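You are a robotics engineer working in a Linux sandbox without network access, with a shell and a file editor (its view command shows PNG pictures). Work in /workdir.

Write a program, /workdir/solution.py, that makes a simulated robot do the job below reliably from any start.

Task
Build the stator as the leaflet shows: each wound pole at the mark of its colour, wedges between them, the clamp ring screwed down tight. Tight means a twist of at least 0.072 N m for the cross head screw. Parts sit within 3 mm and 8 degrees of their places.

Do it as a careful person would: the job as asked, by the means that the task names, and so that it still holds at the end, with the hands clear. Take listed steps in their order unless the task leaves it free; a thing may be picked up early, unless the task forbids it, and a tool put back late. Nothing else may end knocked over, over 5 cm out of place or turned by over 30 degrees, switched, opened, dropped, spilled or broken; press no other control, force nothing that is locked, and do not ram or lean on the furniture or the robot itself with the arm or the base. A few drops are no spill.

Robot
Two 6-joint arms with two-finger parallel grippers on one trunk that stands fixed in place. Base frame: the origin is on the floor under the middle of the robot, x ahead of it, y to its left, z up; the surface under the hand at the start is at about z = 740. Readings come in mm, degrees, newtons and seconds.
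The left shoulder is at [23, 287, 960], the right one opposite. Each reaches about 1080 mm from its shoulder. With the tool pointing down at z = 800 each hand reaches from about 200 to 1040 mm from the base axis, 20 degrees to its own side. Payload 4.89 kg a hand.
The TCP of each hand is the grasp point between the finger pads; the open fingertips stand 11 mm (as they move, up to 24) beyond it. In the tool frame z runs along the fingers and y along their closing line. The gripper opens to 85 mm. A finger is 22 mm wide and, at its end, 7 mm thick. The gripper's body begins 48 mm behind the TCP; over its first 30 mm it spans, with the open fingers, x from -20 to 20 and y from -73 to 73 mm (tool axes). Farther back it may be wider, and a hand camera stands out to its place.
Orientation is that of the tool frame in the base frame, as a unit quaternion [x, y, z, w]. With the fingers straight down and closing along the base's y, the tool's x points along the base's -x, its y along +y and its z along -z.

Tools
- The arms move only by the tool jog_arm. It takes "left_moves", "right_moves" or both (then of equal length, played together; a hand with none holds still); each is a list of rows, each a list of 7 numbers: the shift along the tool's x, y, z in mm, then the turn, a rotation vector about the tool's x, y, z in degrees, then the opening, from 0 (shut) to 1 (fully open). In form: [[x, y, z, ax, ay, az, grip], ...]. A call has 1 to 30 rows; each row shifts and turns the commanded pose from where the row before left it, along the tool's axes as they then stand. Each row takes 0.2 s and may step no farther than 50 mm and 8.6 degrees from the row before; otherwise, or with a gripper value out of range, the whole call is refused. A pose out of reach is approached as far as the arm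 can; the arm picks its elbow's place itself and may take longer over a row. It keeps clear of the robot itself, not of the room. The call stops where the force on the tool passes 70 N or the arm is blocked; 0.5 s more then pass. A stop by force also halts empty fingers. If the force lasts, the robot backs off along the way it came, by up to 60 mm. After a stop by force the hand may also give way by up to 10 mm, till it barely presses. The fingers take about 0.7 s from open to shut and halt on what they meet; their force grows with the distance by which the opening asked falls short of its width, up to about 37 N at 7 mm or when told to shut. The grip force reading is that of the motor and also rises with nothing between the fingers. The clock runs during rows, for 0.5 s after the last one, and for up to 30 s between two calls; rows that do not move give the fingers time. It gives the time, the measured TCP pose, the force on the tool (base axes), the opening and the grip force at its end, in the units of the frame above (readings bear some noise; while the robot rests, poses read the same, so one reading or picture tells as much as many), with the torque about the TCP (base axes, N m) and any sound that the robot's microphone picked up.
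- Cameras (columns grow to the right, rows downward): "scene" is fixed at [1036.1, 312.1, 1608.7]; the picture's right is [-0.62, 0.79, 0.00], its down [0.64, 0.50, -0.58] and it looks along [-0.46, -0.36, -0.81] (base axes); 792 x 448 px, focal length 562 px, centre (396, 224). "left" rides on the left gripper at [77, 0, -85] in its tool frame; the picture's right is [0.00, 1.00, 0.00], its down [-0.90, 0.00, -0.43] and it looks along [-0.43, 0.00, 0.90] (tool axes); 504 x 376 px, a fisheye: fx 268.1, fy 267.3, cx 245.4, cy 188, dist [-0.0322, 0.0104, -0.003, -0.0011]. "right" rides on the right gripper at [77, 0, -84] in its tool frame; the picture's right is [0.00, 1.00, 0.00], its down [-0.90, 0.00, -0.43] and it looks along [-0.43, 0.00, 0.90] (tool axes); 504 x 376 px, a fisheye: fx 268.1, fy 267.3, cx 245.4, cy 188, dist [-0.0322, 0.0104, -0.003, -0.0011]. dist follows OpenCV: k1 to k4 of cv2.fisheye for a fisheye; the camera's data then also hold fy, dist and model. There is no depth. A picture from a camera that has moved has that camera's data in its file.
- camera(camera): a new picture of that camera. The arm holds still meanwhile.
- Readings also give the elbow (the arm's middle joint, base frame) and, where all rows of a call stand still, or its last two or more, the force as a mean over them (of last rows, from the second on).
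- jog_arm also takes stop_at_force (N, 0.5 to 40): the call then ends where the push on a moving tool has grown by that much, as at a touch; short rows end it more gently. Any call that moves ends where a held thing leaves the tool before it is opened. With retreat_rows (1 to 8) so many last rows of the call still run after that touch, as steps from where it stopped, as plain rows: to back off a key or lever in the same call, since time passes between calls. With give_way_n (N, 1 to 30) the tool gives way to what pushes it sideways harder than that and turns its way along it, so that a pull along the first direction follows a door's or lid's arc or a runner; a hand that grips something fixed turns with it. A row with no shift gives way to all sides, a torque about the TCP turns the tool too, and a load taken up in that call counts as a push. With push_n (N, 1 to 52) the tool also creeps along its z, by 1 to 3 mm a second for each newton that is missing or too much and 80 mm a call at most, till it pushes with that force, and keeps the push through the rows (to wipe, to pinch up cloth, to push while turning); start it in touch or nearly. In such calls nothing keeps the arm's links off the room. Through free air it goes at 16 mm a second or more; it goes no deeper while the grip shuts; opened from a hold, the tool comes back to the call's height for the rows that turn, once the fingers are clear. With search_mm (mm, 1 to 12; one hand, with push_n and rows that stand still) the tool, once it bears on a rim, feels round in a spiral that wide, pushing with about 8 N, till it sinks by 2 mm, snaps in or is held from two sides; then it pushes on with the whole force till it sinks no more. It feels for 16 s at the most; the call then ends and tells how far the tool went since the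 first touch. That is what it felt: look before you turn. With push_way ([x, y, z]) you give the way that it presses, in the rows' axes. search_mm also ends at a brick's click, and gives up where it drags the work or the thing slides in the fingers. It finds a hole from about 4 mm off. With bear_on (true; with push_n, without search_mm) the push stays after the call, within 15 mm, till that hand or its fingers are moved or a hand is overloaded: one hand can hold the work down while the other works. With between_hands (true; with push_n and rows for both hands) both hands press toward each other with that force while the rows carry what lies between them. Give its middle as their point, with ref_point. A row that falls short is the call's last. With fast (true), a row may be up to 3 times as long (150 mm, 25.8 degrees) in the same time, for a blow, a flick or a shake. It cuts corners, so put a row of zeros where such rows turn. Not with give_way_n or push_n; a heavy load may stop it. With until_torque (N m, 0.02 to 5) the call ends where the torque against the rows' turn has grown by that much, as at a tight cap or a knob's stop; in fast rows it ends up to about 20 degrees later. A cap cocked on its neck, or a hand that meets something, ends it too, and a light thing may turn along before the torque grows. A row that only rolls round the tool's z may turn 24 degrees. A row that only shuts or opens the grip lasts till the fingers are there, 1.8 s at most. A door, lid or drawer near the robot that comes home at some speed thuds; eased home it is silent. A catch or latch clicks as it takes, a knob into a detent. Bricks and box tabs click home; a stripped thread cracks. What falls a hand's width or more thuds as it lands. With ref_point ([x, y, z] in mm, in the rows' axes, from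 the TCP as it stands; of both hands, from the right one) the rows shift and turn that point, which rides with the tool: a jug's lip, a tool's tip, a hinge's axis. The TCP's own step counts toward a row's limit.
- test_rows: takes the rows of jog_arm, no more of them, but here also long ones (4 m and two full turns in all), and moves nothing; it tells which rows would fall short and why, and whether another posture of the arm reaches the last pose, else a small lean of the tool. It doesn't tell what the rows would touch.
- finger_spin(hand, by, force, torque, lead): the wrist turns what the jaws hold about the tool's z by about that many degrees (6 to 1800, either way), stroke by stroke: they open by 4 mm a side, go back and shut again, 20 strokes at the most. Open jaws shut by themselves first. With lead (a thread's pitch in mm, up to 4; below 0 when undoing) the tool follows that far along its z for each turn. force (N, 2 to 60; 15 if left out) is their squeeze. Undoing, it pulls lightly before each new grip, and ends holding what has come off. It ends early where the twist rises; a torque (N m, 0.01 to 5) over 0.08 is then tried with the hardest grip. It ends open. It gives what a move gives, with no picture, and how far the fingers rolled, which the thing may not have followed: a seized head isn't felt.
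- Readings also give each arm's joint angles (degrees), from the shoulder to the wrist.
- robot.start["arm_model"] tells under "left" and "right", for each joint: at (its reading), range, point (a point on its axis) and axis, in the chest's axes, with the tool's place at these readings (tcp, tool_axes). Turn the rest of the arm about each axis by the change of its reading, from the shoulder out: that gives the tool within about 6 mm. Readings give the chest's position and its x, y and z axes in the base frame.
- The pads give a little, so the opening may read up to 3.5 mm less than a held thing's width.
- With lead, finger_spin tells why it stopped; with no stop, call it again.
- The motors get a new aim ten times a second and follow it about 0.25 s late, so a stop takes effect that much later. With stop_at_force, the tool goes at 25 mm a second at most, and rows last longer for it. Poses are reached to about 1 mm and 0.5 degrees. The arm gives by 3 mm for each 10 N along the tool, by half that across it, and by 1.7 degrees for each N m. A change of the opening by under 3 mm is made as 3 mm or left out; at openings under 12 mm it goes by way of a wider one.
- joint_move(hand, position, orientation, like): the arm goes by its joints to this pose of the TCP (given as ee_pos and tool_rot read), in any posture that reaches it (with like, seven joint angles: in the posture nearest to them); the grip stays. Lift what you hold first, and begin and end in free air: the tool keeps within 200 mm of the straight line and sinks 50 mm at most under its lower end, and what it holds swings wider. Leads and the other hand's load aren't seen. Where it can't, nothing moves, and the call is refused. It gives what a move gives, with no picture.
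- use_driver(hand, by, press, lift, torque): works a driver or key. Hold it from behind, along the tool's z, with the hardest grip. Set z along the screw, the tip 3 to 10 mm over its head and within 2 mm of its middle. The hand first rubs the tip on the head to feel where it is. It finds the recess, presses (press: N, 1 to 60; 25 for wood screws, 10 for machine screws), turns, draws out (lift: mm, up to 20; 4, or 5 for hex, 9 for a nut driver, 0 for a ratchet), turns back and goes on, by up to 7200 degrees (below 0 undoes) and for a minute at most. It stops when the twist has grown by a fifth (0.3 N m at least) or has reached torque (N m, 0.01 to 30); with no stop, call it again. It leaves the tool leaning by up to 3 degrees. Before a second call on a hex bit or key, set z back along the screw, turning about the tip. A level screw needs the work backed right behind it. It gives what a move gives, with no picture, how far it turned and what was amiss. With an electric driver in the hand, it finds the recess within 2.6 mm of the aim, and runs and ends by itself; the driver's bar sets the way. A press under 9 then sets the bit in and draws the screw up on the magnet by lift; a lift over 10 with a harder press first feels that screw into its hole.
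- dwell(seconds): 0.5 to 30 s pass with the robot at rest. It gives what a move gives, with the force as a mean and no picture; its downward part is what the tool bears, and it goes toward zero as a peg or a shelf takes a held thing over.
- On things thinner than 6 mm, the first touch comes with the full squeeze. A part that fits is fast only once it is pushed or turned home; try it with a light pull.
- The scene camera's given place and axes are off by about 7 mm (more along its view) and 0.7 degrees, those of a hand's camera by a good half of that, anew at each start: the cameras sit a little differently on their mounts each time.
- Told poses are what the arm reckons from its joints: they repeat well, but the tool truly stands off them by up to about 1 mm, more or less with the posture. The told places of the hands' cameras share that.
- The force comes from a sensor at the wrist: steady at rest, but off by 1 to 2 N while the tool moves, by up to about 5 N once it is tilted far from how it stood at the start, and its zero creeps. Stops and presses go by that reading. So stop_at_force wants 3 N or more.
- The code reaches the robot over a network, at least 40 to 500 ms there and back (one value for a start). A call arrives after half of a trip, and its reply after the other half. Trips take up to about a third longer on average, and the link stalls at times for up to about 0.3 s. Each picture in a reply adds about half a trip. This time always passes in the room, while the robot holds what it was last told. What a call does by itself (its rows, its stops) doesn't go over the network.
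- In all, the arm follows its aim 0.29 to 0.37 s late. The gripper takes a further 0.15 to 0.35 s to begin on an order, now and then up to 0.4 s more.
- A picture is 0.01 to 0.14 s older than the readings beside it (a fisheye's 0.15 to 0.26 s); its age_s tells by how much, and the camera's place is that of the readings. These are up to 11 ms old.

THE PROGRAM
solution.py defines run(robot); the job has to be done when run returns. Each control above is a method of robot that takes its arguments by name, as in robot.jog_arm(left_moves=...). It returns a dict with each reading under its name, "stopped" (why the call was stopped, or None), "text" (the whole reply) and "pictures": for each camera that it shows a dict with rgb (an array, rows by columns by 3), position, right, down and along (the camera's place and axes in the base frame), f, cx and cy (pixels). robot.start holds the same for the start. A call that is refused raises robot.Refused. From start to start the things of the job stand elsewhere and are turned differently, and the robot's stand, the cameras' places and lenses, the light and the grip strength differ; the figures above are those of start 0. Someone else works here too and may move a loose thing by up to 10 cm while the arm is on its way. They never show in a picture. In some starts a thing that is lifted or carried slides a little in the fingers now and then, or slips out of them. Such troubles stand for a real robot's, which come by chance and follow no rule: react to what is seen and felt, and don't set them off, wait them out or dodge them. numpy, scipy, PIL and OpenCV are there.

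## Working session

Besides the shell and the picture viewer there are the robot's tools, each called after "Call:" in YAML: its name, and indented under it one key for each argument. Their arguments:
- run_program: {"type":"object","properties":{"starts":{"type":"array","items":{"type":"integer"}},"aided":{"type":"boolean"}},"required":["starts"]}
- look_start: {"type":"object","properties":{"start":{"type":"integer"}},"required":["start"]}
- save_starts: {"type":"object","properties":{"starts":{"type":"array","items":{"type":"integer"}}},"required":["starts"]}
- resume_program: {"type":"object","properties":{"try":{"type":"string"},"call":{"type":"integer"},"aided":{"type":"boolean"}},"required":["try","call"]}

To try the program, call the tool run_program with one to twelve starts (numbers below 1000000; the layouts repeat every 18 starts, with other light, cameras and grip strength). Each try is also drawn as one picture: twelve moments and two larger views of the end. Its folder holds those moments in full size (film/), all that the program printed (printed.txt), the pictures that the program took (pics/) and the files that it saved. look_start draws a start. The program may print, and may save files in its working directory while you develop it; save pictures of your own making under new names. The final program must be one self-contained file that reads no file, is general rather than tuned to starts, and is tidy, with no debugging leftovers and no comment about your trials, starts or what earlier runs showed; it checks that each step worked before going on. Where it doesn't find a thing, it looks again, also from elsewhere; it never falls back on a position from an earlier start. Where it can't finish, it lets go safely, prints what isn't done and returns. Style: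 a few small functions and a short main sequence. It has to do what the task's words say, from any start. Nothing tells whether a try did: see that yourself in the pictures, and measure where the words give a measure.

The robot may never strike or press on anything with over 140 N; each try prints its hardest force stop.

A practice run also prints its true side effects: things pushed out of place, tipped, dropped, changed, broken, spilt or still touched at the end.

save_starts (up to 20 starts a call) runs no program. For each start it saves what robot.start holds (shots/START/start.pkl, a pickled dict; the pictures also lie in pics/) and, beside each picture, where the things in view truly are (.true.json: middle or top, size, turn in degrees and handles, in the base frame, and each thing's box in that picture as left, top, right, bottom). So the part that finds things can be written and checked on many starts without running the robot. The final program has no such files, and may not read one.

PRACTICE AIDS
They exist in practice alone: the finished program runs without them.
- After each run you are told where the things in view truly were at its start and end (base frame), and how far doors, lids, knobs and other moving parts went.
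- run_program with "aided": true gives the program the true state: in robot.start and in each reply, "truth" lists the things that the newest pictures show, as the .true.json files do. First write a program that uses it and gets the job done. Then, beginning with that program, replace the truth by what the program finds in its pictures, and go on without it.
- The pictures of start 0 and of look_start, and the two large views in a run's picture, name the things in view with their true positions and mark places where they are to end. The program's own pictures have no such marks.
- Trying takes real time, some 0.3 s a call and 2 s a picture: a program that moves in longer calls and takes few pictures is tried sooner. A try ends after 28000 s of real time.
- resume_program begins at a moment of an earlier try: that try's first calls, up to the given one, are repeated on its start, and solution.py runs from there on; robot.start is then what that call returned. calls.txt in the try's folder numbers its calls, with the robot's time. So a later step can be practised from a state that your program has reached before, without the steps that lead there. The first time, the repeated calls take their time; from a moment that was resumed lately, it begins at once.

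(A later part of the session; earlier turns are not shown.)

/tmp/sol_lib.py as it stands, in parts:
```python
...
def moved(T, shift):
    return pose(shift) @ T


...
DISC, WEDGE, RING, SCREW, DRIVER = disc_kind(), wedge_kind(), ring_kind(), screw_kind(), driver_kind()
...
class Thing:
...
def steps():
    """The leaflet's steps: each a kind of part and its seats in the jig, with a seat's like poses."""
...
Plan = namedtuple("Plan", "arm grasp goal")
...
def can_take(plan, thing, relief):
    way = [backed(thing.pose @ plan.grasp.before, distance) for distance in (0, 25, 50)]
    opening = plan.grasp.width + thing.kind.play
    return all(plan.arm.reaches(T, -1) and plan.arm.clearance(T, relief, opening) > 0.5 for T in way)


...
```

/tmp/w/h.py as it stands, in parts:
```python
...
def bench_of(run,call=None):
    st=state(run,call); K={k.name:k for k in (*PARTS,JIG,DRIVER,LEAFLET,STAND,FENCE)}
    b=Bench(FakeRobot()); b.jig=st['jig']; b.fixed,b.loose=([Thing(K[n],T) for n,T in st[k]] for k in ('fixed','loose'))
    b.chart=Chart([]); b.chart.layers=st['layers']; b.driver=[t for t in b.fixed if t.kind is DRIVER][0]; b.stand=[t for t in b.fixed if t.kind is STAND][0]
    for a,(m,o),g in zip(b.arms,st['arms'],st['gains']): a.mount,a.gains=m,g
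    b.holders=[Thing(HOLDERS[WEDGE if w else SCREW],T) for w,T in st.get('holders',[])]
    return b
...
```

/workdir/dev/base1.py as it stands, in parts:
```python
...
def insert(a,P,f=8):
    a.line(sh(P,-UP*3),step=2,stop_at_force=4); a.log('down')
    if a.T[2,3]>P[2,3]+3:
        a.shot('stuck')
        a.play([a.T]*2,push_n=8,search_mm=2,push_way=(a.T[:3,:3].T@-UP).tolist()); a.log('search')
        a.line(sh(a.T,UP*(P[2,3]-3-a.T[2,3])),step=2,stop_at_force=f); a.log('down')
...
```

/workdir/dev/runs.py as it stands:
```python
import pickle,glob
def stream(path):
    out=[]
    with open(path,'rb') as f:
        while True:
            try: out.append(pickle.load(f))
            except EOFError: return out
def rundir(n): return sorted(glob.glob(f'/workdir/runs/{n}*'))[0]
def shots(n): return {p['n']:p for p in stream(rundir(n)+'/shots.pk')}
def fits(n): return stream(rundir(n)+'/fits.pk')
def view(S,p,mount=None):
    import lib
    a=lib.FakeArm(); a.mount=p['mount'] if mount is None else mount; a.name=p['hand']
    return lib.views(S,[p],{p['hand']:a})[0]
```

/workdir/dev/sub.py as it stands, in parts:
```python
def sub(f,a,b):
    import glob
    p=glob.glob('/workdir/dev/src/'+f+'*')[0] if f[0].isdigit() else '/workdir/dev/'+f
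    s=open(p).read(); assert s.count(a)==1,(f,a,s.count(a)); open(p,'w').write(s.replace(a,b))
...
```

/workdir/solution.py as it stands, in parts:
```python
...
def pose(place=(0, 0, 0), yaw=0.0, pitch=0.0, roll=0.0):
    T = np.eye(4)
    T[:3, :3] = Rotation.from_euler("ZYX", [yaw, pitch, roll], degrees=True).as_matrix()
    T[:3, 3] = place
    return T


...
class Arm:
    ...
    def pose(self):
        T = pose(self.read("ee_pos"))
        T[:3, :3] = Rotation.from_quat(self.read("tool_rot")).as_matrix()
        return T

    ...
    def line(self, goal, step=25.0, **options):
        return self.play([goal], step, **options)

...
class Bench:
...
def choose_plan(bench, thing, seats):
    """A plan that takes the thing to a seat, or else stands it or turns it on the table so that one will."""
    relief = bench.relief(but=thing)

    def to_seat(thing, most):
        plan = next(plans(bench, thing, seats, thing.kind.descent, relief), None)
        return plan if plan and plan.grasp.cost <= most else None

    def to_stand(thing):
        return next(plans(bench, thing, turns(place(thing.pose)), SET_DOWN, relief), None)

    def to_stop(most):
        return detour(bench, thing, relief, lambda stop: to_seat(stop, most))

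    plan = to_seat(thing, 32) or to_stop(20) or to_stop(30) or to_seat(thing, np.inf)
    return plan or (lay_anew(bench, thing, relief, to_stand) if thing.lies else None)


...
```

```bash
cd /workdir/dev; cat > /tmp/w/gap3.py <<'E'
import sys; sys.path.insert(0,'/tmp/w')
from h import *
b=bench_of('062_start11005',625)
t=[t for t in b.loose if t.kind is SCREW][0]
seats=[b.jig@T for T in list(steps())[-1][1][2]]
print(len(SCREW.grasps))
for dy in (0,-1,-2,1):
    t2=Thing(SCREW,moved(t.pose,(0,dy,0))); b.loose=[t2]; t0=time.time()
    relief=b.relief(but=t2)
    ok=[(arm.name,g.cost,np.round(g.slide)) for arm in b.arms for g in SCREW.grasps if can_take(Plan(arm,g,None),t2,relief)]
    print(dy,len(ok),ok[:4],round(time.time()-t0,1))
E
OMP_NUM_THREADS=1 timeout 100 python3 -u /tmp/w/gap3.py 2>&1 | tail -40; cat src/70_*.py
```

```text
224
0 32 [('left', 230, array([ -0., -14.,  -0.])), ('left', 190, array([ -0., -14.,  -0.])), ('left', 200, array([ 0., 14.,  0.])), ('left', 160, array([ 0., 14.,  0.]))] 0.1
-1 32 [('left', 200, array([ 0., 14.,  0.])), ('left', 160, array([ 0., 14.,  0.])), ('left', 195, array([ -0., -18.,  -0.])), ('left', 210, array([ -0., -18.,  -0.]))] 0.1
-2 24 [('left', 200, array([ 0., 14.,  0.])), ('left', 160, array([ 0., 14.,  0.])), ('left', 195, array([ -0., -18.,  -0.])), ('left', 250, array([ -0., -18.,  -0.]))] 0.1
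1 32 [('left', 175, array([ -0., -14.,  -0.])), ('left', 230, array([ -0., -14.,  -0.])), ('left', 215, array([ -0., -14.,  -0.])), ('left', 190, array([ -0., -14.,  -0.]))] 0.1


# ------------------------------------------------------------------ putting parts in

def approach(bench, thing, choose):
    """Brings a hand before the thing and finds its exact pose; gives the plan chosen from there."""
    kind, viewer = thing.kind, None
    for _ in range(4):
        plan = choose()
        if plan is None:
            raise Failure(f"no hand can take the {kind.name} where it is needed")
        arm, before = plan.arm, backed(thing.pose @ plan.grasp.before, 50)
        way = step_between(arm.pose, before)
        if arm is viewer and norm(way[:3]) < 20 and norm(way[3:]) < 20:
            return plan
        bench.call(arm)
        arm.fingers(plan.grasp.width + kind.play)
        arm.travel(before, bench.relief())
        viewer, views = arm, [arm.look()]
        spans = (3, 3, 0, 0, 0, 3) if thing.lies else (15, 15, 0, 0, 0, kind.turn)
        T, score = fit(thing.looks, thing.pose, views, spans)
        if score < kind.sure or mistaken(Thing(kind, T), views):
            bench.blanks.append(thing.middle)
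            raise Failure(f"the {kind.name} is not where it was")
        thing.pose = T
    return plan


def lift(arm, height):
    """Lifts what the fingers have shut on; if it slides down to hang by its end, lowers it again and tells False."""
    width = arm.width
    arm.line(moved(arm.pose, height * UP), 10)
    if arm.width < 0.82 * width:
        arm.lower(height)
        return False
    return True


def take(thing, plan):
    """Grips the thing and lifts it clear of where it stood."""
    arm, grasp, goal = plan.arm, plan.grasp, thing.pose @ plan.grasp.before
    arm.fingers(grasp.width + thing.kind.play)
    arm.line(backed(goal, 25))
    touched = arm.line(goal, 3, stop_at_force=5)
    if not touched:
        arm.settle(goal)
        if grasp.slide.any():
            arm.line(moved(arm.pose, thing.pose[:3, :3] @ grasp.slide), 1.5, stop_at_force=3)
        if thing.lies and thing.kind in HOLDERS:  # a thin part is taken with the fingertips on the ground
            arm.lower(6, 1)
    if not touched or thing.lies and norm(place(arm.pose) - place(goal)) < 5:
        arm.fingers(0)
        if max(grasp.width - 5, 0.7 * grasp.width) < arm.width < grasp.width + 3:
            arm.thing, arm.held = thing, nudges(step_between(arm.pose, goal) * (1, 0, 1, 0, 1, 0)) @ inv(grasp.after)
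            thing.pose = goal @ inv(grasp.after)
            if lift(arm, 80 if thing.kind is DRIVER else 25):
                return
    arm.fingers(grasp.width + thing.kind.play)
    arm.line(backed(arm.pose, 50))
    raise Failure(f"the fingers got no hold of the {thing.kind.name}")


def see_held(arm):
    """Looks how the thing sits in the fingers; gives the view."""
    view, expected, kind = arm.look(), arm.pose @ arm.held, arm.thing.kind
    pads = pose(apply(arm.pose, (0, 0, finger_length(arm.width) - 6)), heading(arm.pose[:, 1]) - 90)
    if kind is DRIVER:
        shape, near, lead = DRIVER_MARKS, (1, 0.5, 1, 3, 1, 0), 0.005
    else:
        shape, near, lead = kind.shape, (1.5, 1.5, 0, 0, 0, 0), 0.04
    T, best = fit(shape, expected, [view], near, pads)
    centred = nudged(expected, step_between(pads, T @ inv(expected) @ pads) * (0, 1, 0, 1, 0, 0), pads)
    for spans in kind.slides:
        slid, score = fit(shape, centred, [view], spans, pads)
        if score > best + lead:
            T, best = slid, score
    arm.held = inv(arm.pose) @ T
    return view


def seeming_shift(bench, view):
    """How far off the jig stands by this hand's reckoning; the ring, once it is on, stands for it."""
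    mark = next((thing for thing in bench.fixed if thing.kind is RING), bench.fixed[0])
    T, score = fit(mark.kind.shape, mark.pose, [view], (2.5, 2.5, 0, 0, 0, 0))
    shift = place(T) - place(mark.pose)
    return shift if score > 0.42 and norm(shift) < 3.5 else np.zeros(3)


def set_in(bench, arm, goal, descent):
    """Lowers the held thing into its place, trying round about where it catches, and lets go."""
    kind = arm.thing.kind
    arm.travel(moved(goal, descent.entry * UP) @ inv(arm.held), bench.relief(but=arm.thing))
    around = [polar(radius, a) for radius in (1.5, 3) for a in (0, 180, 120, 300, 240, 60)]
    for offset in [0 * UP] if descent.feels else [0 * UP, 0 * UP, *around]:
        view = see_held(arm)
        shift = seeming_shift(bench, view) if gap(place(goal), place(bench.jig)) < 90 else 0
        put = moved(goal, offset + shift) @ inv(arm.held)
        arm.line(moved(put, (descent.bite + 4) * UP))
        arm.settle(moved(put, (descent.bite + 4) * UP))
        arm.lower(descent.bite + 4 - (descent.drop or -3))
        for _ in range(descent.feels):
            if arm.pose[2, 3] - put[2, 3] > descent.caught:
                arm.feel_down()
        if arm.pose[2, 3] - put[2, 3] <= descent.caught and (not descent.pins or arm.is_pinned()):
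            arm.thing.pose = goal
            return arm.release(kind.slack)
        arm.line(moved(arm.pose, (put[2, 3] + descent.entry - arm.pose[2, 3]) * UP), 10)
    raise Failure(f"the {kind.name} does not go in")


def set_down(bench, plan):
    """Sets the held thing on the table, and looks how it has come to rest unless it stands there firmly."""
    thing = plan.arm.thing
    set_in(bench, plan.arm, plan.goal, SET_DOWN)
    if thing.fell and not bench.examine(thing):
        raise Failure(f"the {thing.kind.name} did not stay where it was put")


def put_back(bench, arm):
    thing = arm.thing
    into_holder = DRIVER.descent if thing.kind is DRIVER else PUT_BACK
    set_in(bench, arm, thing.pose, into_holder if thing.kind.stands and not thing.fell else SET_DOWN)


def press_home(arm, thing, over):
    """Feels for the thing's top from so far over it, and presses it down if it stands too high."""
    arm.fingers(0)
    hand = apply(arm.pose, hand_points(0))
    tip = hand[hand[:, 2] < hand[:, 2].min() + 1].mean(0)
    on_top = moved(arm.pose, min(apply(thing.pose, thing.kind.tops) - tip, key=norm))
    arm.line(moved(on_top, over * UP))
    for force in (4, 12, 25):
        arm.lower(arm.pose[2, 3] - on_top[2, 3] + 6, force=force)
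        height = arm.pose[2, 3] - on_top[2, 3]
        if height < 2.5:
            break
    arm.line(moved(on_top, max(30, height + 10) * UP))
    if abs(height) > 3:
        raise Failure(f"the {thing.kind.name} does not sit in its place")


def build_in(bench, arm, goal):
    """Sets the held part into its seat and feels that it is there, also where it has slipped out right over that."""
    thing, over = arm.thing, 22
    try:
        set_in(bench, arm, goal, thing.kind.descent)
    except Failure:
        if arm.thing or gap(place(arm.pose @ arm.held), place(goal)) > 15:
            raise
        arm.line(moved(arm.pose, 25 * UP))
        thing.pose, over = goal, thing.kind.descent.entry
    press_home(arm, thing, over)


def bring(bench, seats, kind):
    """Takes a part to one of the seats, which is then struck off, or to a better place on the table."""
    thing, choose = next_move(bench, kind, sum(seats, []))
    plan = approach(bench, thing, choose)
    bench.blanks.append(thing.middle)
    others = [seat for seat in seats if all(T is not plan.goal for T in seat)]
    take(thing, plan)
    if len(others) == len(seats):
        return set_down(bench, plan)
    build_in(bench, plan.arm, plan.goal)
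    seats[:] = others
    bench.loose.remove(thing)
    bench.fixed.append(thing)


def take_breath(bench, kind):
    """Empties the hands and looks over the table anew."""
    for arm in bench.arms:
        if arm.thing:
            put_back(bench, arm)
    bench.take_stock(bench.survey(), kind)


def persist(bench, kind, step, done):
    """Repeats a step with things of a kind till all is done, and looks again after each failure."""
    failures = 0
    for _ in range(4 * kind.count + 20):
        try:
            if failures:
                take_breath(bench, kind)
            if done():
                return
            step()
            failures = 0
        except Failure as failure:
            failures += 1
            if failures > 12:
                raise
            print(f"Looking again: {failure}.")
    raise Failure("too many tries failed")


def install(bench, kind, seats):
    """Fills all the seats with parts of a kind; each seat is a list of like poses in the jig."""
    seats = [[bench.jig @ T for T in seat] for seat in seats]
    persist(bench, kind, lambda: bring(bench, seats, kind), lambda: not seats)
```

```bash
cd /workdir/dev; cp -r src /tmp/src_slide; cp /tmp/src_062/50_kinds.py src/50_kinds.py; python3 - <<'E'
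from sub import *
sub('70','''        if grasp.slide.any():
            arm.line(moved(arm.pose, thing.pose[:3, :3] @ grasp.slide), 1.5, stop_at_force=3)
''','')
sub('60','''    plan = to_seat(thing, 32) or''','''    if not any(can_take(Plan(arm, grasp, None), thing, relief) for arm in bench.arms for grasp in thing.kind.grasps):
        return None
    plan = to_seat(thing, 32) or''')
E
diff -r /tmp/src_062 src; ./build.sh final; cd /workdir; wc -l solution.py; awk 'length>120' solution.py | wc -l; python3 -m pyflakes solution.py 2>&1 | head; grep -n "open(\|pickle\|truth\|import " solution.py; cat dev/src/80_*.py dev/src/90_*.py
```

```text
diff -r /tmp/src_062/60_bench.py src/60_bench.py
304a305,306
>     if not any(can_take(Plan(arm, grasp, None), thing, relief) for arm in bench.arms for grasp in thing.kind.grasps):
>         return None
diff -r /tmp/src_062/70_build.py src/70_build.py
178c178
<     failed = False
---
>     failures = 0
181c181
<             if failed:
---
>             if failures:
186c186
<             failed = False
---
>             failures = 0
187a188,190
>             failures += 1
>             if failures > 12:
>                 raise
189d191
<             failed = True
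ok
1635 solution.py
0
python3.13: No module named pyflakes
6:from collections import namedtuple
7:from dataclasses import dataclass
8:from functools import cached_property, lru_cache
9:from itertools import islice, product
11:import cv2
12:import numpy as np
13:from numpy.linalg import inv, norm
14:from scipy.optimize import least_squares
15:from scipy.spatial import KDTree
16:from scipy.spatial.transform import Rotation


# ------------------------------------------------------------------ screwing

HEAD, EAR = 63.0, 53.0  # heights in the jig: a loose screw's head and the ring's ears
FREE_RUN = 1950  # how far a screw turns at least before it comes down on the ring
TIGHT = 0.28  # the twist to tighten to: the 0.072 N m asked for, and well more than the sensor's noise on top
GRIP = DRIVER.grasps[0].after
Stroke = namedtuple("Stroke", "axis yaws")


@dataclass
class Screw:
    head: np.ndarray
    turned: float = 0.0
    holds: int = 0  # how many strokes in a row it has withstood


def driver_at(tip, axis, yaw):
    return moved(axis @ pose(yaw=yaw), tip)


def best_stroke(arm, head, relief):
    """The lean and the yaws of the longest stroke that the arm can make on a screw."""
    outward = heading(head - arm.base)
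    yaws, strokes = np.arange(-200, 201, 5), []
    for lean in (0, 2, 4, 6, 8):
        axis = pose(yaw=outward, pitch=-lean)
        tools = [driver_at(head - 5 * UP, axis, yaw) @ GRIP for yaw in yaws]
        free = [arm.reaches(T, 2) and arm.reaches(moved(T, 20 * UP), -3) and arm.clearance(T, relief, 32) > 5
                for T in tools]
        for turn in (195, 105):
            firsts = [yaws[k] for k in range(turn // 5, len(free)) if all(free[k - turn // 5:k + 1])]
            if firsts:
                strokes.append((Stroke(axis, firsts[len(firsts) // 2] - np.arange(0, turn + 1, 15)), turn - 20 * lean))
    return best_of(strokes)[0]


def driver_plan(bench, heads):
    """The nearest arm that reaches all the screws with the driver, and how it takes the driver."""
    driver, relief = bench.driver, bench.relief(but=bench.driver)
    for arm in sorted(bench.arms, key=lambda arm: gap(arm.base, place(driver.pose))):
        takes = [plan for plan in (Plan(arm, grasp, driver.pose) for grasp in DRIVER.grasps)
                 if can_take(plan, driver, relief) and arm.reaches(moved(driver.pose @ plan.grasp.before, 90 * UP), 3)]
        if takes and all(best_stroke(arm, head, relief) for head in heads):
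            return min(takes, key=lambda plan: np.abs(arm.posture(driver.pose @ plan.grasp.before)[0][4:]).sum())
    return None


def tip_of(arm):
    return place(arm.pose @ arm.held)


def set_tip(arm, head, stroke):
    """Lowers the driver onto a screw's head; tells whether it stands on it."""
    over = head + 3 * UP
    arm.line(driver_at(over, stroke.axis, stroke.yaws[0]) @ inv(arm.held))
    for _ in range(4):
        if gap(over, tip_of(arm)) > 0.6:
            arm.line(moved(arm.pose, over - tip_of(arm)))
    return arm.lower(tip_of(arm)[2] - TABLE - EAR + 4, 1.0, 3) and tip_of(arm)[2] > TABLE + EAR + 0.5


def idle_twists(arm, head, stroke):
    """What the wrist reads at each step of a stroke in free air, as its zero shifts with the way that it points."""
    twists = []
    for yaw in stroke.yaws[::-1]:
        arm.line(driver_at(head + 16 * UP, stroke.axis, yaw) @ inv(arm.held))
        twists.insert(0, arm.read("torque")[2])
    return np.array(twists)


def turn_screw(arm, head, stroke, idle, careful):
    """One stroke, which also rights the driver in the fingers; tells whether the screw held against it."""
    tip, grip = np.r_[head[:2], tip_of(arm)[2]], apply(inv(arm.held), (0, 0, 6))
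    askew = np.r_[0, 0, 0, step_between(arm.held, inv(GRIP))[3:5], 0]
    helds = arm.held @ pose(grip) @ nudges(np.outer(np.linspace(0, 1, len(idle)), askew)) @ pose(-grip)
    size = 1 if careful else len(idle) - 1
    for first in range(0, len(idle) - 1, size):
        tip[2], last = tip_of(arm)[2], first + size
        poses = [driver_at(tip, stroke.axis, stroke.yaws[k]) @ inv(helds[k]) for k in range(first + 1, last + 1)]
        most = 0.45 + float(idle[first:last + 1].max() - idle[first])
        stopped = arm.play(poses, push_n=10, push_way=(-arm.held[:3, 2]).tolist(), until_torque=most)
        arm.held = helds[last]
        if stopped or careful and arm.read("torque")[2] - idle[last] > TIGHT:
            arm.line(arm.pose @ arm.held @ pose(yaw=8) @ inv(arm.held))
            return careful
    return False


def swing_back(arm, head, stroke):
    """Lifts the tip off the screw and turns back to where a stroke begins."""
    arm.line(moved(arm.pose, (head[2] + 16 - tip_of(arm)[2]) * UP))
    behind = (stroke.yaws[0] - heading((inv(stroke.axis) @ arm.pose @ arm.held)[:, 0]) + 60) % 360 - 60
    yaws = stroke.yaws[0] - np.linspace(behind, 0, int(abs(behind) / 8) + 2)[1:]
    arm.play([driver_at(head + 12 * UP, stroke.axis, yaw) @ inv(arm.held) for yaw in yaws])


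def sits_well(arm):
    """Whether the driver's handle still lies near the middle of the pads."""
    across, _, height = apply(inv(arm.held), (0, 0, 6))
    return abs(across) < 10 and 160 < height < 186 and arm.width > 27


def check_driver(arm):
    see_held(arm)
    if not sits_well(arm):
        raise Failure("the driver sits badly in the fingers")


def drive_screw(bench, arm, screw):
    """Turns a screw, stroke by stroke, till it has twice held against the driver or that needs a new grip."""
    relief, misses = bench.relief(but=arm.thing), 0
    stroke = best_stroke(arm, screw.head, relief)
    arm.travel(driver_at(screw.head + 16 * UP, stroke.axis, stroke.yaws.mean()) @ inv(arm.held), relief)
    check_driver(arm)
    idle, turn = idle_twists(arm, screw.head, stroke), np.ptp(stroke.yaws)
    head = screw.head + seeming_shift(bench, see_held(arm))
    while screw.holds < 2 and sits_well(arm):
        if screw.turned > 3 * FREE_RUN or misses > 4:
            screw.turned = min(screw.turned, 2 * FREE_RUN)
            raise Failure("a screw does not get tight")
        if set_tip(arm, head, stroke):
            held = turn_screw(arm, head, stroke, idle, screw.turned + turn > FREE_RUN)
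            screw.holds, screw.turned, misses = screw.holds + 1 if held else 0, screw.turned + turn - 15, 0
        else:
            misses += 1
        swing_back(arm, head, stroke)
        see_held(arm)


def pick_up_driver(bench):
    """Puts the fallen driver into its stand, or turns it on the table so that a hand can."""
    driver, relief = bench.driver, bench.relief(but=bench.driver)
    seats = turns(place(bench.stand.pose), pose(DRIVER.stands * UP))

    def to_stand(thing):
        return next(plans(bench, thing, seats, DRIVER.descent, relief), None)

    plan = approach(bench, driver, lambda: to_stand(driver) or lay_anew(bench, driver, relief, to_stand))
    take(driver, plan)
    driver.pose = plan.goal
    if driver.lies:
        return set_down(bench, plan)
    put_back(bench, plan.arm)


def find_stand(bench, view):
    """Finds the stand by itself, as the driver may lean in it."""
    guess = pose(np.r_[place(bench.driver.pose)[:2], TABLE])
    T, score = fit(STAND.shape, guess, [view], (15, 15, 0, 0, 0, 0))
    if bench.driver.lies or score < STAND.sure:
        raise Failure("the driver is not in its stand")
    bench.stand.pose = T


def use_driver(bench, screws):
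    """Takes the driver from its stand, works on the screws while it sits well, and puts it back."""
    driver = bench.driver
    if driver.lies:
        return pick_up_driver(bench)
    plan = approach(bench, driver, lambda: driver_plan(bench, [screw.head for screw in screws]))
    arm = plan.arm
    find_stand(bench, arm.look())
    take(driver, plan)
    driver.pose = pose(place(bench.stand.pose) + DRIVER.stands * UP, heading(driver.pose[:, 0]))
    check_driver(arm)
    while screws and sits_well(arm):
        drive_screw(bench, arm, screws[0])
        if screws[0].holds == 2:
            bench.tight += 1
            screws.pop(0)
    put_back(bench, arm)


def tighten_screws(bench):
    screws = [Screw(apply(bench.jig, polar(LUG_RADIUS, a, HEAD))) for a in LUG_ANGLES]
    persist(bench, DRIVER, lambda: use_driver(bench, screws), lambda: not screws and not bench.driver.lies)


# ------------------------------------------------------------------ the job

def undone(bench):
    """What is still to be done, in words."""
    jobs = [f"{kind.name} ({bench.missing(kind)} to put in)" for kind in PARTS if bench.missing(kind)]
    if bench.tight < SCREW.count:
        jobs.append(f"screw ({SCREW.count - bench.tight} to tighten)")
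    return ", ".join(jobs) or "putting the driver back"


def retire(bench, arm):
    """Sets down whatever the hand still holds, and draws the arm back."""
    try:
        if arm.thing:
            arm.lower(arm.pose[2, 3] - TABLE)
            arm.release(arm.thing.kind.slack)
        bench.park(arm)
    except Failure as failure:
        print(f"The {arm.name} arm stays where it is: {failure}.")


def run(robot):
    bench = Bench(robot)
    try:
        bench.explore()
        for kind, seats in steps():
            install(bench, kind, seats)
        tighten_screws(bench)
        print("The stator is built and its screws are tight.")
    except Failure as failure:
        print(f"Stopped, as {failure}. Not done: {undone(bench)}.")
    for arm in bench.arms:
        retire(bench, arm)
```

Call:
run_program:
  starts: [12000,12001,12002,12003,12004,12005,12006]
  aided: false

```text
start 12000: the program ran to its end; ended at 2419 s after 1458 calls; force stops 0; side effects: none; picture: runs/063_start12000/film.png
truly, at the start (base frame, mm): insulating disc middle [852.0, -177.0, 749.0], turned 178.0 degrees; red wound pole middle [706.0, 62.0, 768.0], turned -77.0 degrees; yellow wound pole middle [871.0, -57.0, 768.0], turned -102.0 degrees; blue wound pole middle [816.0, -77.0, 768.0], turned -84.0 degrees; red wound pole middle [758.0, 17.0, 768.0], turned -94.0 degrees; yellow wound pole middle [866.0, 15.0, 768.0], turned -64.0 degrees; blue wound pole middle [964.0, -121.0, 768.0], turned -88.0 degrees; slot wedge middle [500.0, 5.0, 771.0], turned -90.0 degrees; slot wedge middle [450.0, 5.0, 771.0], turned -90.0 degrees; slot wedge middle [400.0, 5.0, 771.0], turned -90.0 degrees; slot wedge middle [500.0, -45.0, 771.0], turned -90.0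 degrees; slot wedge middle [450.0, -45.0, 771.0], turned -90.0 degrees; slot wedge middle [400.0, -45.0, 771.0], turned -90.0 degrees; clamp ring middle [436.0, -205.0, 745.0], turned -109.0 degrees; cross head screw middle [506.0, 75.0, 753.0], turned 180.0 degrees; cross head screw middle [470.0, 75.0, 753.0], turned 180.0 degrees
truly, at the end (base frame, mm): insulating disc middle [660.0, -115.0, 757.0], turned 177.0 degrees; red wound pole middle [617.0, -115.0, 778.0], turned -179.0 degrees; yellow wound pole middle [639.0, -152.0, 778.0], turned -120.0 degrees; blue wound pole middle [682.0, -152.0, 778.0], turned -60.0 degrees; red wound pole middle [702.0, -115.0, 778.0], turned 0.0 degrees; yellow wound pole middle [681.0, -79.0, 778.0], turned 60.0 degrees; blue wound pole middle [639.0, -79.0, 778.0], turned 120.0 degrees; slot wedge middle [698.0, -137.0, 777.0], turned -30.0 degrees; slot wedge middle [660.0, -158.0, 777.0], turned -90.0 degrees; slot wedge middle [623.0, -93.0, 777.0], turned 151.0 degrees; slot wedge middle [698.0, -93.0, 777.0], turned 31.0 degrees; slot wedge middle [621.0, -137.0, 777.0], turned -150.0 degrees; slot wedge middle [660.0, -71.0, 777.0], turned 90.0 degrees; clamp ring middle [668.0, -111.0, 793.0], turned -60.0 degrees; cross head screw middle [594.0, -77.0, 789.0], turned 103.0 degrees; cross head screw middle [660.0, -191.0, 789.0], turned 93.0 degrees
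Looking again: the screw does not go in.
Looking again: the fingers got no hold of the screw.
The stator is built and its screws are tight.

start 12001: the program ran to its end; ended at 2001 s after 1013 calls; force stops 0; side effects: none; picture: runs/063_start12001/film.png
truly, at the start (base frame, mm): insulating disc middle [837.0, -196.0, 749.0], turned -156.0 degrees; red wound pole middle [701.0, 44.0, 768.0], turned -85.0 degrees; yellow wound pole middle [810.0, -72.0, 768.0], turned -97.0 degrees; blue wound pole middle [942.0, -73.0, 768.0], turned -70.0 degrees; red wound pole middle [693.0, 98.0, 768.0], turned -78.0 degrees; yellow wound pole middle [885.0, -78.0, 768.0], turned -79.0 degrees; blue wound pole middle [861.0, -7.0, 768.0], turned -130.0 degrees; slot wedge middle [500.0, 6.0, 771.0], turned -90.0 degrees; slot wedge middle [450.0, 6.0, 771.0], turned -90.0 degrees; slot wedge middle [400.0, 6.0, 771.0], turned -90.0 degrees; slot wedge middle [500.0, -44.0, 771.0], turned -90.0 degrees; slot wedge middle [450.0, -44.0, 771.0], turned -90.0 degrees; slot wedge middle [400.0, -44.0, 771.0], turned -90.0 degrees; clamp ring middle [456.0, -197.0, 745.0], turned -110.0 degrees; cross head screw middle [506.0, 75.0, 753.0], turned -180.0 degrees; cross head screw middle [470.0, 75.0, 753.0], turned -180.0 degrees
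truly, at the end (base frame, mm): insulating disc middle [660.0, -115.0, 757.0], turned -155.0 degrees; red wound pole middle [618.0, -114.0, 778.0], turned -180.0 degrees; yellow wound pole middle [639.0, -151.0, 778.0], turned -120.0 degrees; blue wound pole middle [681.0, -152.0, 778.0], turned -60.0 degrees; red wound pole middle [703.0, -115.0, 778.0], turned 0.0 degrees; yellow wound pole middle [681.0, -79.0, 778.0], turned 60.0 degrees; blue wound pole middle [639.0, -78.0, 778.0], turned 120.0 degrees; slot wedge middle [699.0, -93.0, 777.0], turned 29.0 degrees; slot wedge middle [622.0, -137.0, 777.0], turned -149.0 degrees; slot wedge middle [698.0, -137.0, 777.0], turned -28.0 degrees; slot wedge middle [660.0, -158.0, 777.0], turned -90.0 degrees; slot wedge middle [621.0, -93.0, 777.0], turned 150.0 degrees; slot wedge middle [660.0, -70.0, 777.0], turned 90.0 degrees; clamp ring middle [668.0, -111.0, 793.0], turned -60.0 degrees
Looking again: the yellow pole is not where it was.
The stator is built and its screws are tight.

start 12002: the program ran to its end; ended at 1854 s after 975 calls; force stops 0; side effects: none; picture: runs/063_start12002/film.png
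truly, at the start (base frame, mm): insulating disc middle [905.0, -214.0, 749.0], turned 87.0 degrees; red wound pole middle [792.0, -36.0, 768.0], turned -102.0 degrees; yellow wound pole middle [854.0, 13.0, 768.0], turned -100.0 degrees; blue wound pole middle [1051.0, -140.0, 768.0], turned -76.0 degrees; red wound pole middle [741.0, 56.0, 768.0], turned -94.0 degrees; yellow wound pole middle [861.0, -77.0, 768.0], turned -119.0 degrees; blue wound pole middle [995.0, 29.0, 768.0], turned -112.0 degrees; slot wedge middle [550.0, -44.0, 771.0], turned -90.0 degrees; slot wedge middle [500.0, -44.0, 771.0], turned -90.0 degrees; slot wedge middle [450.0, -44.0, 771.0], turned -90.0 degrees; slot wedge middle [550.0, -94.0, 771.0], turned -90.0 degrees; slot wedge middle [500.0, -94.0, 771.0], turned -90.0 degrees; slot wedge middle [450.0, -94.0, 771.0], turned -90.0 degrees; clamp ring middle [502.0, -243.0, 745.0], turned -128.0 degrees; cross head screw middle [556.0, 25.0, 753.0], turned -180.0 degrees; cross head screw middle [520.0, 25.0, 753.0], turned -180.0 degrees
truly, at the end (base frame, mm): insulating disc middle [710.0, -165.0, 757.0], turned 87.0 degrees; red wound pole middle [669.0, -165.0, 778.0], turned 178.0 degrees; yellow wound pole middle [731.0, -129.0, 778.0], turned 61.0 degrees; blue wound pole middle [689.0, -129.0, 778.0], turned 120.0 degrees; red wound pole middle [752.0, -165.0, 778.0], turned 0.0 degrees; yellow wound pole middle [689.0, -201.0, 778.0], turned -120.0 degrees; blue wound pole middle [731.0, -202.0, 778.0], turned -60.0 degrees; slot wedge middle [672.0, -188.0, 777.0], turned -150.0 degrees; slot wedge middle [709.0, -120.0, 777.0], turned 90.0 degrees; slot wedge middle [672.0, -143.0, 777.0], turned 150.0 degrees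; slot wedge middle [710.0, -209.0, 777.0], turned -90.0 degrees; slot wedge middle [748.0, -187.0, 777.0], turned -29.0 degrees; slot wedge middle [748.0, -143.0, 777.0], turned 31.0 degrees; clamp ring middle [718.0, -160.0, 793.0], turned -60.0 degrees; cross head screw middle [776.0, -127.0, 789.0], turned 94.0 degrees
The stator is built and its screws are tight.

start 12003: the program ran to its end; ended at 1761 s after 995 calls; force stops 0; side effects: none; picture: runs/063_start12003/film.png
truly, at the start (base frame, mm): insulating disc middle [833.0, -225.0, 749.0], turned 164.0 degrees; red wound pole middle [817.0, -115.0, 768.0], turned -18.0 degrees; yellow wound pole middle [873.0, -123.0, 768.0], turned -105.0 degrees; blue wound pole middle [949.0, -128.0, 768.0], turned -137.0 degrees; red wound pole middle [806.0, -33.0, 768.0], turned -67.0 degrees; yellow wound pole middle [844.0, 37.0, 768.0], turned -20.0 degrees; blue wound pole middle [994.0, -58.0, 768.0], turned -92.0 degrees; slot wedge middle [500.0, -44.0, 771.0], turned -90.0 degrees; slot wedge middle [450.0, -44.0, 771.0], turned -90.0 degrees; slot wedge middle [400.0, -44.0, 771.0], turned -90.0 degrees; slot wedge middle [500.0, -94.0, 771.0], turned -90.0 degrees; slot wedge middle [450.0, -94.0, 771.0], turned -90.0 degrees; slot wedge middle [400.0, -94.0, 771.0], turned -90.0 degrees; clamp ring middle [452.0, -231.0, 745.0], turned -161.0 degrees; cross head screw middle [506.0, 25.0, 753.0], turned -180.0 degrees; cross head screw middle [470.0, 25.0, 753.0], turned -180.0 degrees
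truly, at the end (base frame, mm): red wound pole middle [703.0, -165.0, 778.0], turned 0.0 degrees; yellow wound pole middle [639.0, -202.0, 778.0], turned -120.0 degrees; blue wound pole middle [681.0, -202.0, 778.0], turned -59.0 degrees; red wound pole middle [618.0, -165.0, 778.0], turned -180.0 degrees; yellow wound pole middle [681.0, -129.0, 778.0], turned 60.0 degrees; blue wound pole middle [639.0, -129.0, 778.0], turned 120.0 degrees; slot wedge middle [698.0, -143.0, 777.0], turned 30.0 degrees; slot wedge middle [661.0, -209.0, 777.0], turned -90.0 degrees; slot wedge middle [623.0, -187.0, 777.0], turned -150.0 degrees; slot wedge middle [622.0, -143.0, 777.0], turned 148.0 degrees; slot wedge middle [699.0, -187.0, 777.0], turned -30.0 degrees; slot wedge middle [660.0, -121.0, 777.0], turned 91.0 degrees; clamp ring middle [661.0, -174.0, 793.0], turned -180.0 degrees
Looking again: the driver slipped out of the fingers.
The stator is built and its screws are tight.

start 12004: the program ran to its end; ended at 1724 s after 985 calls; force stops 0; side effects: none; picture: runs/063_start12004/film.png
truly, at the start (base frame, mm): insulating disc middle [841.0, -176.0, 749.0], turned 177.0 degrees; red wound pole middle [815.0, -89.0, 768.0], turned -101.0 degrees; yellow wound pole middle [892.0, -85.0, 768.0], turned -113.0 degrees; blue wound pole middle [949.0, -69.0, 768.0], turned -104.0 degrees; red wound pole middle [730.0, 17.0, 768.0], turned -77.0 degrees; yellow wound pole middle [859.0, 91.0, 768.0], turned -95.0 degrees; blue wound pole middle [979.0, 20.0, 768.0], turned -53.0 degrees; slot wedge middle [500.0, 6.0, 771.0], turned -90.0 degrees; slot wedge middle [450.0, 6.0, 771.0], turned -90.0 degrees; slot wedge middle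 [400.0, 6.0, 771.0], turned -90.0 degrees; slot wedge middle [500.0, -44.0, 771.0], turned -90.0 degrees; slot wedge middle [450.0, -44.0, 771.0], turned -90.0 degrees; slot wedge middle [400.0, -44.0, 771.0], turned -90.0 degrees; clamp ring middle [418.0, -259.0, 745.0], turned 153.0 degrees; cross head screw middle [506.0, 75.0, 753.0], turned -180.0 degrees; cross head screw middle [470.0, 75.0, 753.0], turned -180.0 degrees
truly, at the end (base frame, mm): insulating disc middle [660.0, -115.0, 757.0], turned 176.0 degrees; red wound pole middle [702.0, -115.0, 778.0], turned -1.0 degrees; yellow wound pole middle [681.0, -78.0, 778.0], turned 60.0 degrees; blue wound pole middle [639.0, -78.0, 778.0], turned 120.0 degrees; red wound pole middle [618.0, -115.0, 778.0], turned 179.0 degrees; yellow wound pole middle [639.0, -151.0, 778.0], turned -120.0 degrees; blue wound pole middle [681.0, -151.0, 778.0], turned -60.0 degrees; slot wedge middle [660.0, -70.0, 777.0], turned 90.0 degrees; slot wedge middle [622.0, -93.0, 777.0], turned 151.0 degrees; slot wedge middle [698.0, -136.0, 777.0], turned -31.0 degrees; slot wedge middle [660.0, -159.0, 777.0], turned -90.0 degrees; slot wedge middle [623.0, -137.0, 777.0], turned -150.0 degrees; slot wedge middle [698.0, -93.0, 777.0], turned 29.0 degrees; clamp ring middle [660.0, -124.0, 793.0], turned -180.0 degrees
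Looking again: the driver sits badly in the fingers.
The stator is built and its screws are tight.

start 12005: the program ran to its end; ended at 1881 s after 968 calls; force stops 0; side effects: none; picture: runs/063_start12005/film.png
truly, at the start (base frame, mm): insulating disc middle [857.0, -221.0, 749.0], turned -1.0 degrees; red wound pole middle [705.0, 27.0, 768.0], turned -101.0 degrees; yellow wound pole middle [812.0, -111.0, 768.0], turned 74.0 degrees; blue wound pole middle [936.0, -90.0, 768.0], turned -99.0 degrees; red wound pole middle [813.0, -1.0, 768.0], turned -96.0 degrees; yellow wound pole middle [902.0, 41.0, 768.0], turned -59.0 degrees; blue wound pole middle [957.0, 3.0, 768.0], turned 100.0 degrees; slot wedge middle [500.0, 5.0, 771.0], turned -90.0 degrees; slot wedge middle [450.0, 5.0, 771.0], turned -90.0 degrees; slot wedge middle [400.0, 5.0, 771.0], turned -90.0 degrees; slot wedge middle [500.0, -45.0, 771.0], turned -90.0 degrees; slot wedge middle [450.0, -45.0, 771.0], turned -90.0 degrees; slot wedge middle [400.0, -45.0, 771.0], turned -90.0 degrees; clamp ring middle [423.0, -192.0, 745.0], turned -116.0 degrees; cross head screw middle [506.0, 75.0, 753.0], turned 180.0 degrees; cross head screw middle [470.0, 75.0, 753.0], turned 180.0 degrees
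truly, at the end (base frame, mm): insulating disc middle [660.0, -115.0, 757.0], turned -1.0 degrees; red wound pole middle [619.0, -115.0, 778.0], turned 180.0 degrees; yellow wound pole middle [681.0, -79.0, 778.0], turned 60.0 degrees; blue wound pole middle [681.0, -152.0, 778.0], turned -60.0 degrees; red wound pole middle [702.0, -115.0, 778.0], turned 1.0 degrees; yellow wound pole middle [639.0, -152.0, 778.0], turned -120.0 degrees; blue wound pole middle [639.0, -79.0, 778.0], turned 120.0 degrees; slot wedge middle [660.0, -159.0, 777.0], turned -90.0 degrees; slot wedge middle [660.0, -72.0, 777.0], turned 90.0 degrees; slot wedge middle [698.0, -93.0, 777.0], turned 31.0 degrees; slot wedge middle [623.0, -137.0, 777.0], turned -150.0 degrees; slot wedge middle [622.0, -93.0, 777.0], turned 146.0 degrees; slot wedge middle [698.0, -137.0, 777.0], turned -29.0 degrees; clamp ring middle [660.0, -124.0, 793.0], turned -180.0 degrees; cross head screw middle [726.0, -77.0, 789.0], turned 94.0 degrees; cross head screw middle [594.0, -77.0, 789.0], turned 104.0 degrees
Looking again: the red pole is not where it was.
The stator is built and its screws are tight.

start 12006: the program ran to its end; ended at 1881 s after 1050 calls; force stops 0; side effects: none; picture: runs/063_start12006/film.png
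truly, at the start (base frame, mm): insulating disc middle [830.0, -200.0, 749.0], turned -5.0 degrees; red wound pole middle [822.0, -54.0, 768.0], turned -7.0 degrees; yellow wound pole middle [873.0, -108.0, 768.0], turned -88.0 degrees; blue wound pole middle [929.0, -60.0, 768.0], turned -112.0 degrees; red wound pole middle [718.0, 76.0, 768.0], turned -68.0 degrees; yellow wound pole middle [823.0, 29.0, 768.0], turned -100.0 degrees; blue wound pole middle [889.0, 43.0, 768.0], turned -84.0 degrees; slot wedge middle [500.0, 5.0, 771.0], turned -90.0 degrees; slot wedge middle [450.0, 5.0, 771.0], turned -90.0 degrees; slot wedge middle [400.0, 5.0, 771.0], turned -90.0 degrees; slot wedge middle [500.0, -45.0, 771.0], turned -90.0 degrees; slot wedge middle [450.0, -45.0, 771.0], turned -90.0 degrees; slot wedge middle [400.0, -45.0, 771.0], turned -90.0 degrees; clamp ring middle [405.0, -217.0, 745.0], turned 96.0 degrees; cross head screw middle [506.0, 75.0, 753.0], turned 180.0 degrees; cross head screw middle [470.0, 75.0, 753.0], turned 180.0 degrees
truly, at the end (base frame, mm): insulating disc middle [660.0, -115.0, 757.0], turned -5.0 degrees; red wound pole middle [703.0, -115.0, 778.0], turned 1.0 degrees; yellow wound pole middle [681.0, -79.0, 778.0], turned 60.0 degrees; blue wound pole middle [682.0, -152.0, 778.0], turned -60.0 degrees; red wound pole middle [618.0, -115.0, 778.0], turned -180.0 degrees; yellow wound pole middle [639.0, -152.0, 778.0], turned -120.0 degrees; blue wound pole middle [639.0, -79.0, 778.0], turned 120.0 degrees; slot wedge middle [659.0, -71.0, 777.0], turned 89.0 degrees; slot wedge middle [622.0, -137.0, 777.0], turned -150.0 degrees; slot wedge middle [621.0, -93.0, 777.0], turned 150.0 degrees; slot wedge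 middle [661.0, -159.0, 777.0], turned -92.0 degrees; slot wedge middle [698.0, -137.0, 777.0], turned -30.0 degrees; slot wedge middle [698.0, -94.0, 777.0], turned 29.0 degrees; clamp ring middle [652.0, -110.0, 793.0], turned 60.0 degrees; cross head screw middle [660.0, -191.0, 789.0], turned 92.0 degrees; cross head screw middle [594.0, -77.0, 789.0], turned 104.0 degrees
Looking again: the screw slipped out of the fingers.
Looking again: the fingers got no hold of the screw.
The stator is built and its screws are tight.
```

```bash
cd /workdir; cp solution.py /tmp/solution_063.py; cp -r dev/src /tmp/src_063; ls runs/063_start12000 runs/063_start12000/film; cat runs/063_start12000/printed.txt | cut -c1-300 | head
```

```text
runs/063_start12000:
calls.txt
film
film.png
pics
printed.txt
solution.py

runs/063_start12000/film:
00_0s.png
01_56s.png
02_141s.png
03_234s.png
04_368s.png
05_564s.png
06_858s.png
07_1062s.png
08_1313s.png
09_1620s.png
10_1994s.png
11_2419s.png
Looking again: the screw does not go in.
Looking again: the fingers got no hold of the screw.
The stator is built and its screws are tight.
```

View /workdir/runs/063_start12000/film.png

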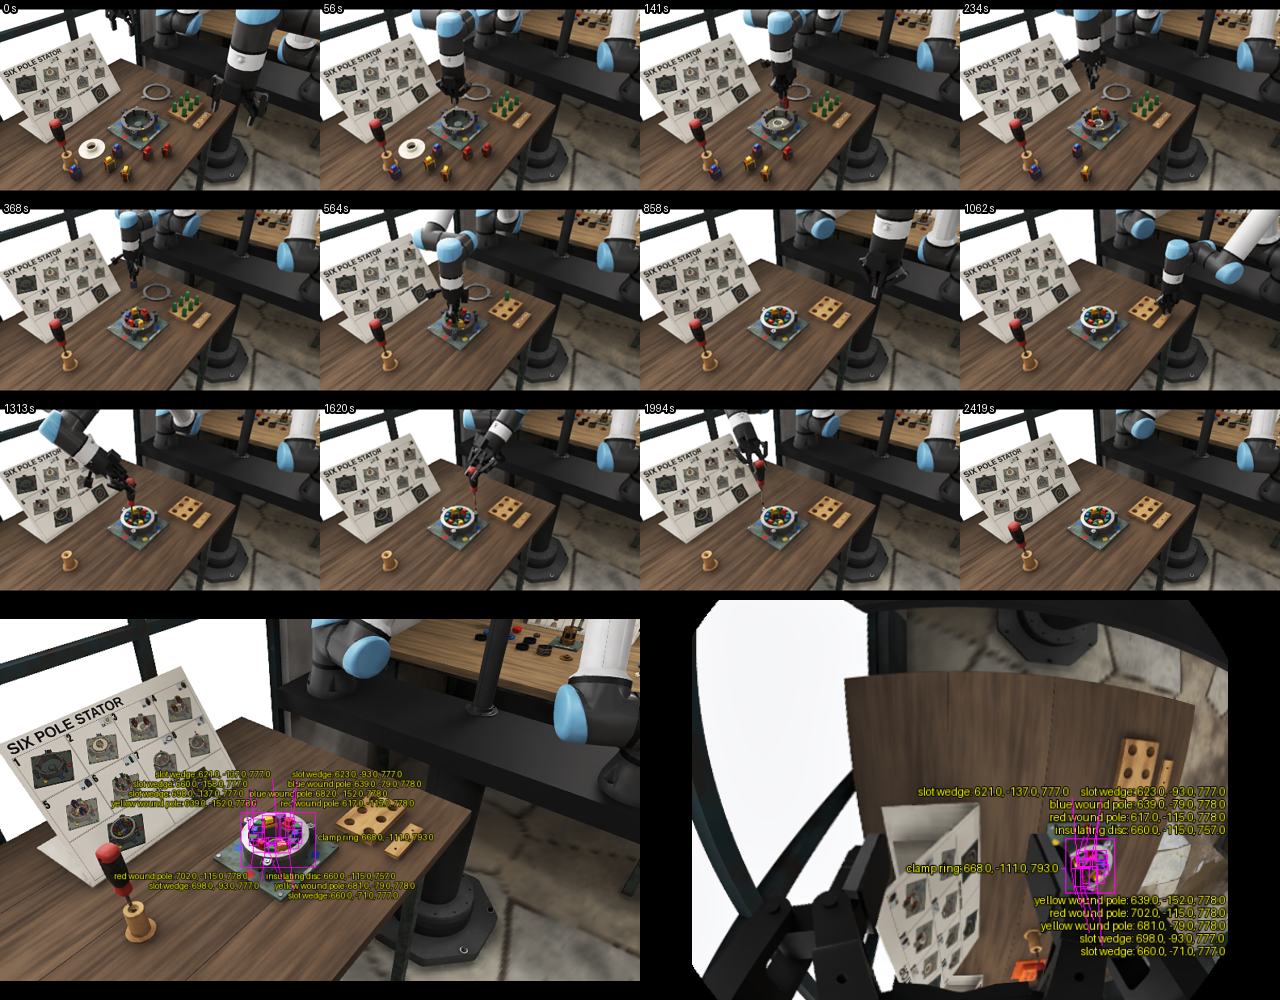

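```bash
cd /workdir; tail -n 60 runs/063_start12004/calls.txt | cut -c1-220 | head -40; ls runs/063_start12004/pics | tail -8; ls runs/063_start12004/pics | wc -l; cat dev/ok.sh; cat /tmp/w/zoom.py
```

```text
926 1633.9 s jog_arm
927 1635.0 s jog_arm
928 1636.1 s jog_arm
929 1637.1 s jog_arm
930 1638.2 s jog_arm
931 1639.4 s jog_arm
932 1640.5 s jog_arm
933 1641.5 s jog_arm
934 1642.6 s jog_arm
935 1643.6 s jog_arm
936 1644.7 s jog_arm
937 1645.5 s jog_arm
938 1651.2 s jog_arm
939 1651.2 s camera
940 1653.1 s jog_arm
941 1656.0 s jog_arm
942 1657.1 s jog_arm
943 1658.1 s jog_arm
944 1659.2 s jog_arm
945 1660.2 s jog_arm
946 1661.3 s jog_arm
947 1662.4 s jog_arm
948 1663.5 s jog_arm
949 1664.6 s jog_arm
950 1665.6 s jog_arm
951 1666.7 s jog_arm
952 1667.7 s jog_arm
953 1668.8 s jog_arm
954 1669.9 s jog_arm
955 1670.8 s jog_arm
956 1676.5 s jog_arm
957 1676.5 s camera
958 1678.4 s jog_arm
959 1679.2 s jog_arm
960 1682.4 s jog_arm
961 1683.5 s jog_arm
962 1684.5 s jog_arm
963 1685.6 s jog_arm
964 1686.6 s jog_arm
965 1687.7 s jog_arm
956_right.json
956_right.png
963_right.json
963_right.png
973_right.json
973_right.png
979_right.json
979_right.png
246
#!/bin/bash
# the strokes that held, per run
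for d in /workdir/runs/$1*; do echo "$(basename $d) $(grep STROKE $d/log.txt | awk '{n++} /held/{printf "%d ", n}') | $(grep 'STROKE.*held' $d/log.txt | grep -o '\[7[0-9.]*, [78][0-9.]*\]' | sort | uniq -c | tr '\n' ' ')"; done
import sys; sys.path.insert(0,'/workdir/dev')
import runs, numpy as np, cv2
from PIL import Image, ImageDraw
run=sys.argv[1]; P=np.array(eval(sys.argv[2]),float); half=float(sys.argv[3])
S=runs.shots(run); ims=[]
for n in sys.argv[4:]:
    p=S[int(n)]
    R=np.array([p['right'],p['down'],p['along']]); q=R@(P-np.array(p['position']))
    r=np.hypot(q[0],q[1]); th=np.arctan2(r,q[2]); u=p['cx']+p['f']*th*q[0]/r; v=p['cy']+p['f']*th*q[1]/r
    h=max(12,half*p['f']/np.linalg.norm(q))
    im=Image.fromarray(p['rgb']).crop((int(u-h),int(v-h),int(u+h),int(v+h))).resize((320,320),Image.BICUBIC)
    ImageDraw.Draw(im).text((3,3),n,fill='yellow'); ims.append(im)
cols=4; W=Image.new('RGB',(320*cols,320*((len(ims)+cols-1)//cols)))
for n,i in enumerate(ims): W.paste(i,((n%cols)*320,(n//cols)*320))
W.save('/tmp/m.png')
```

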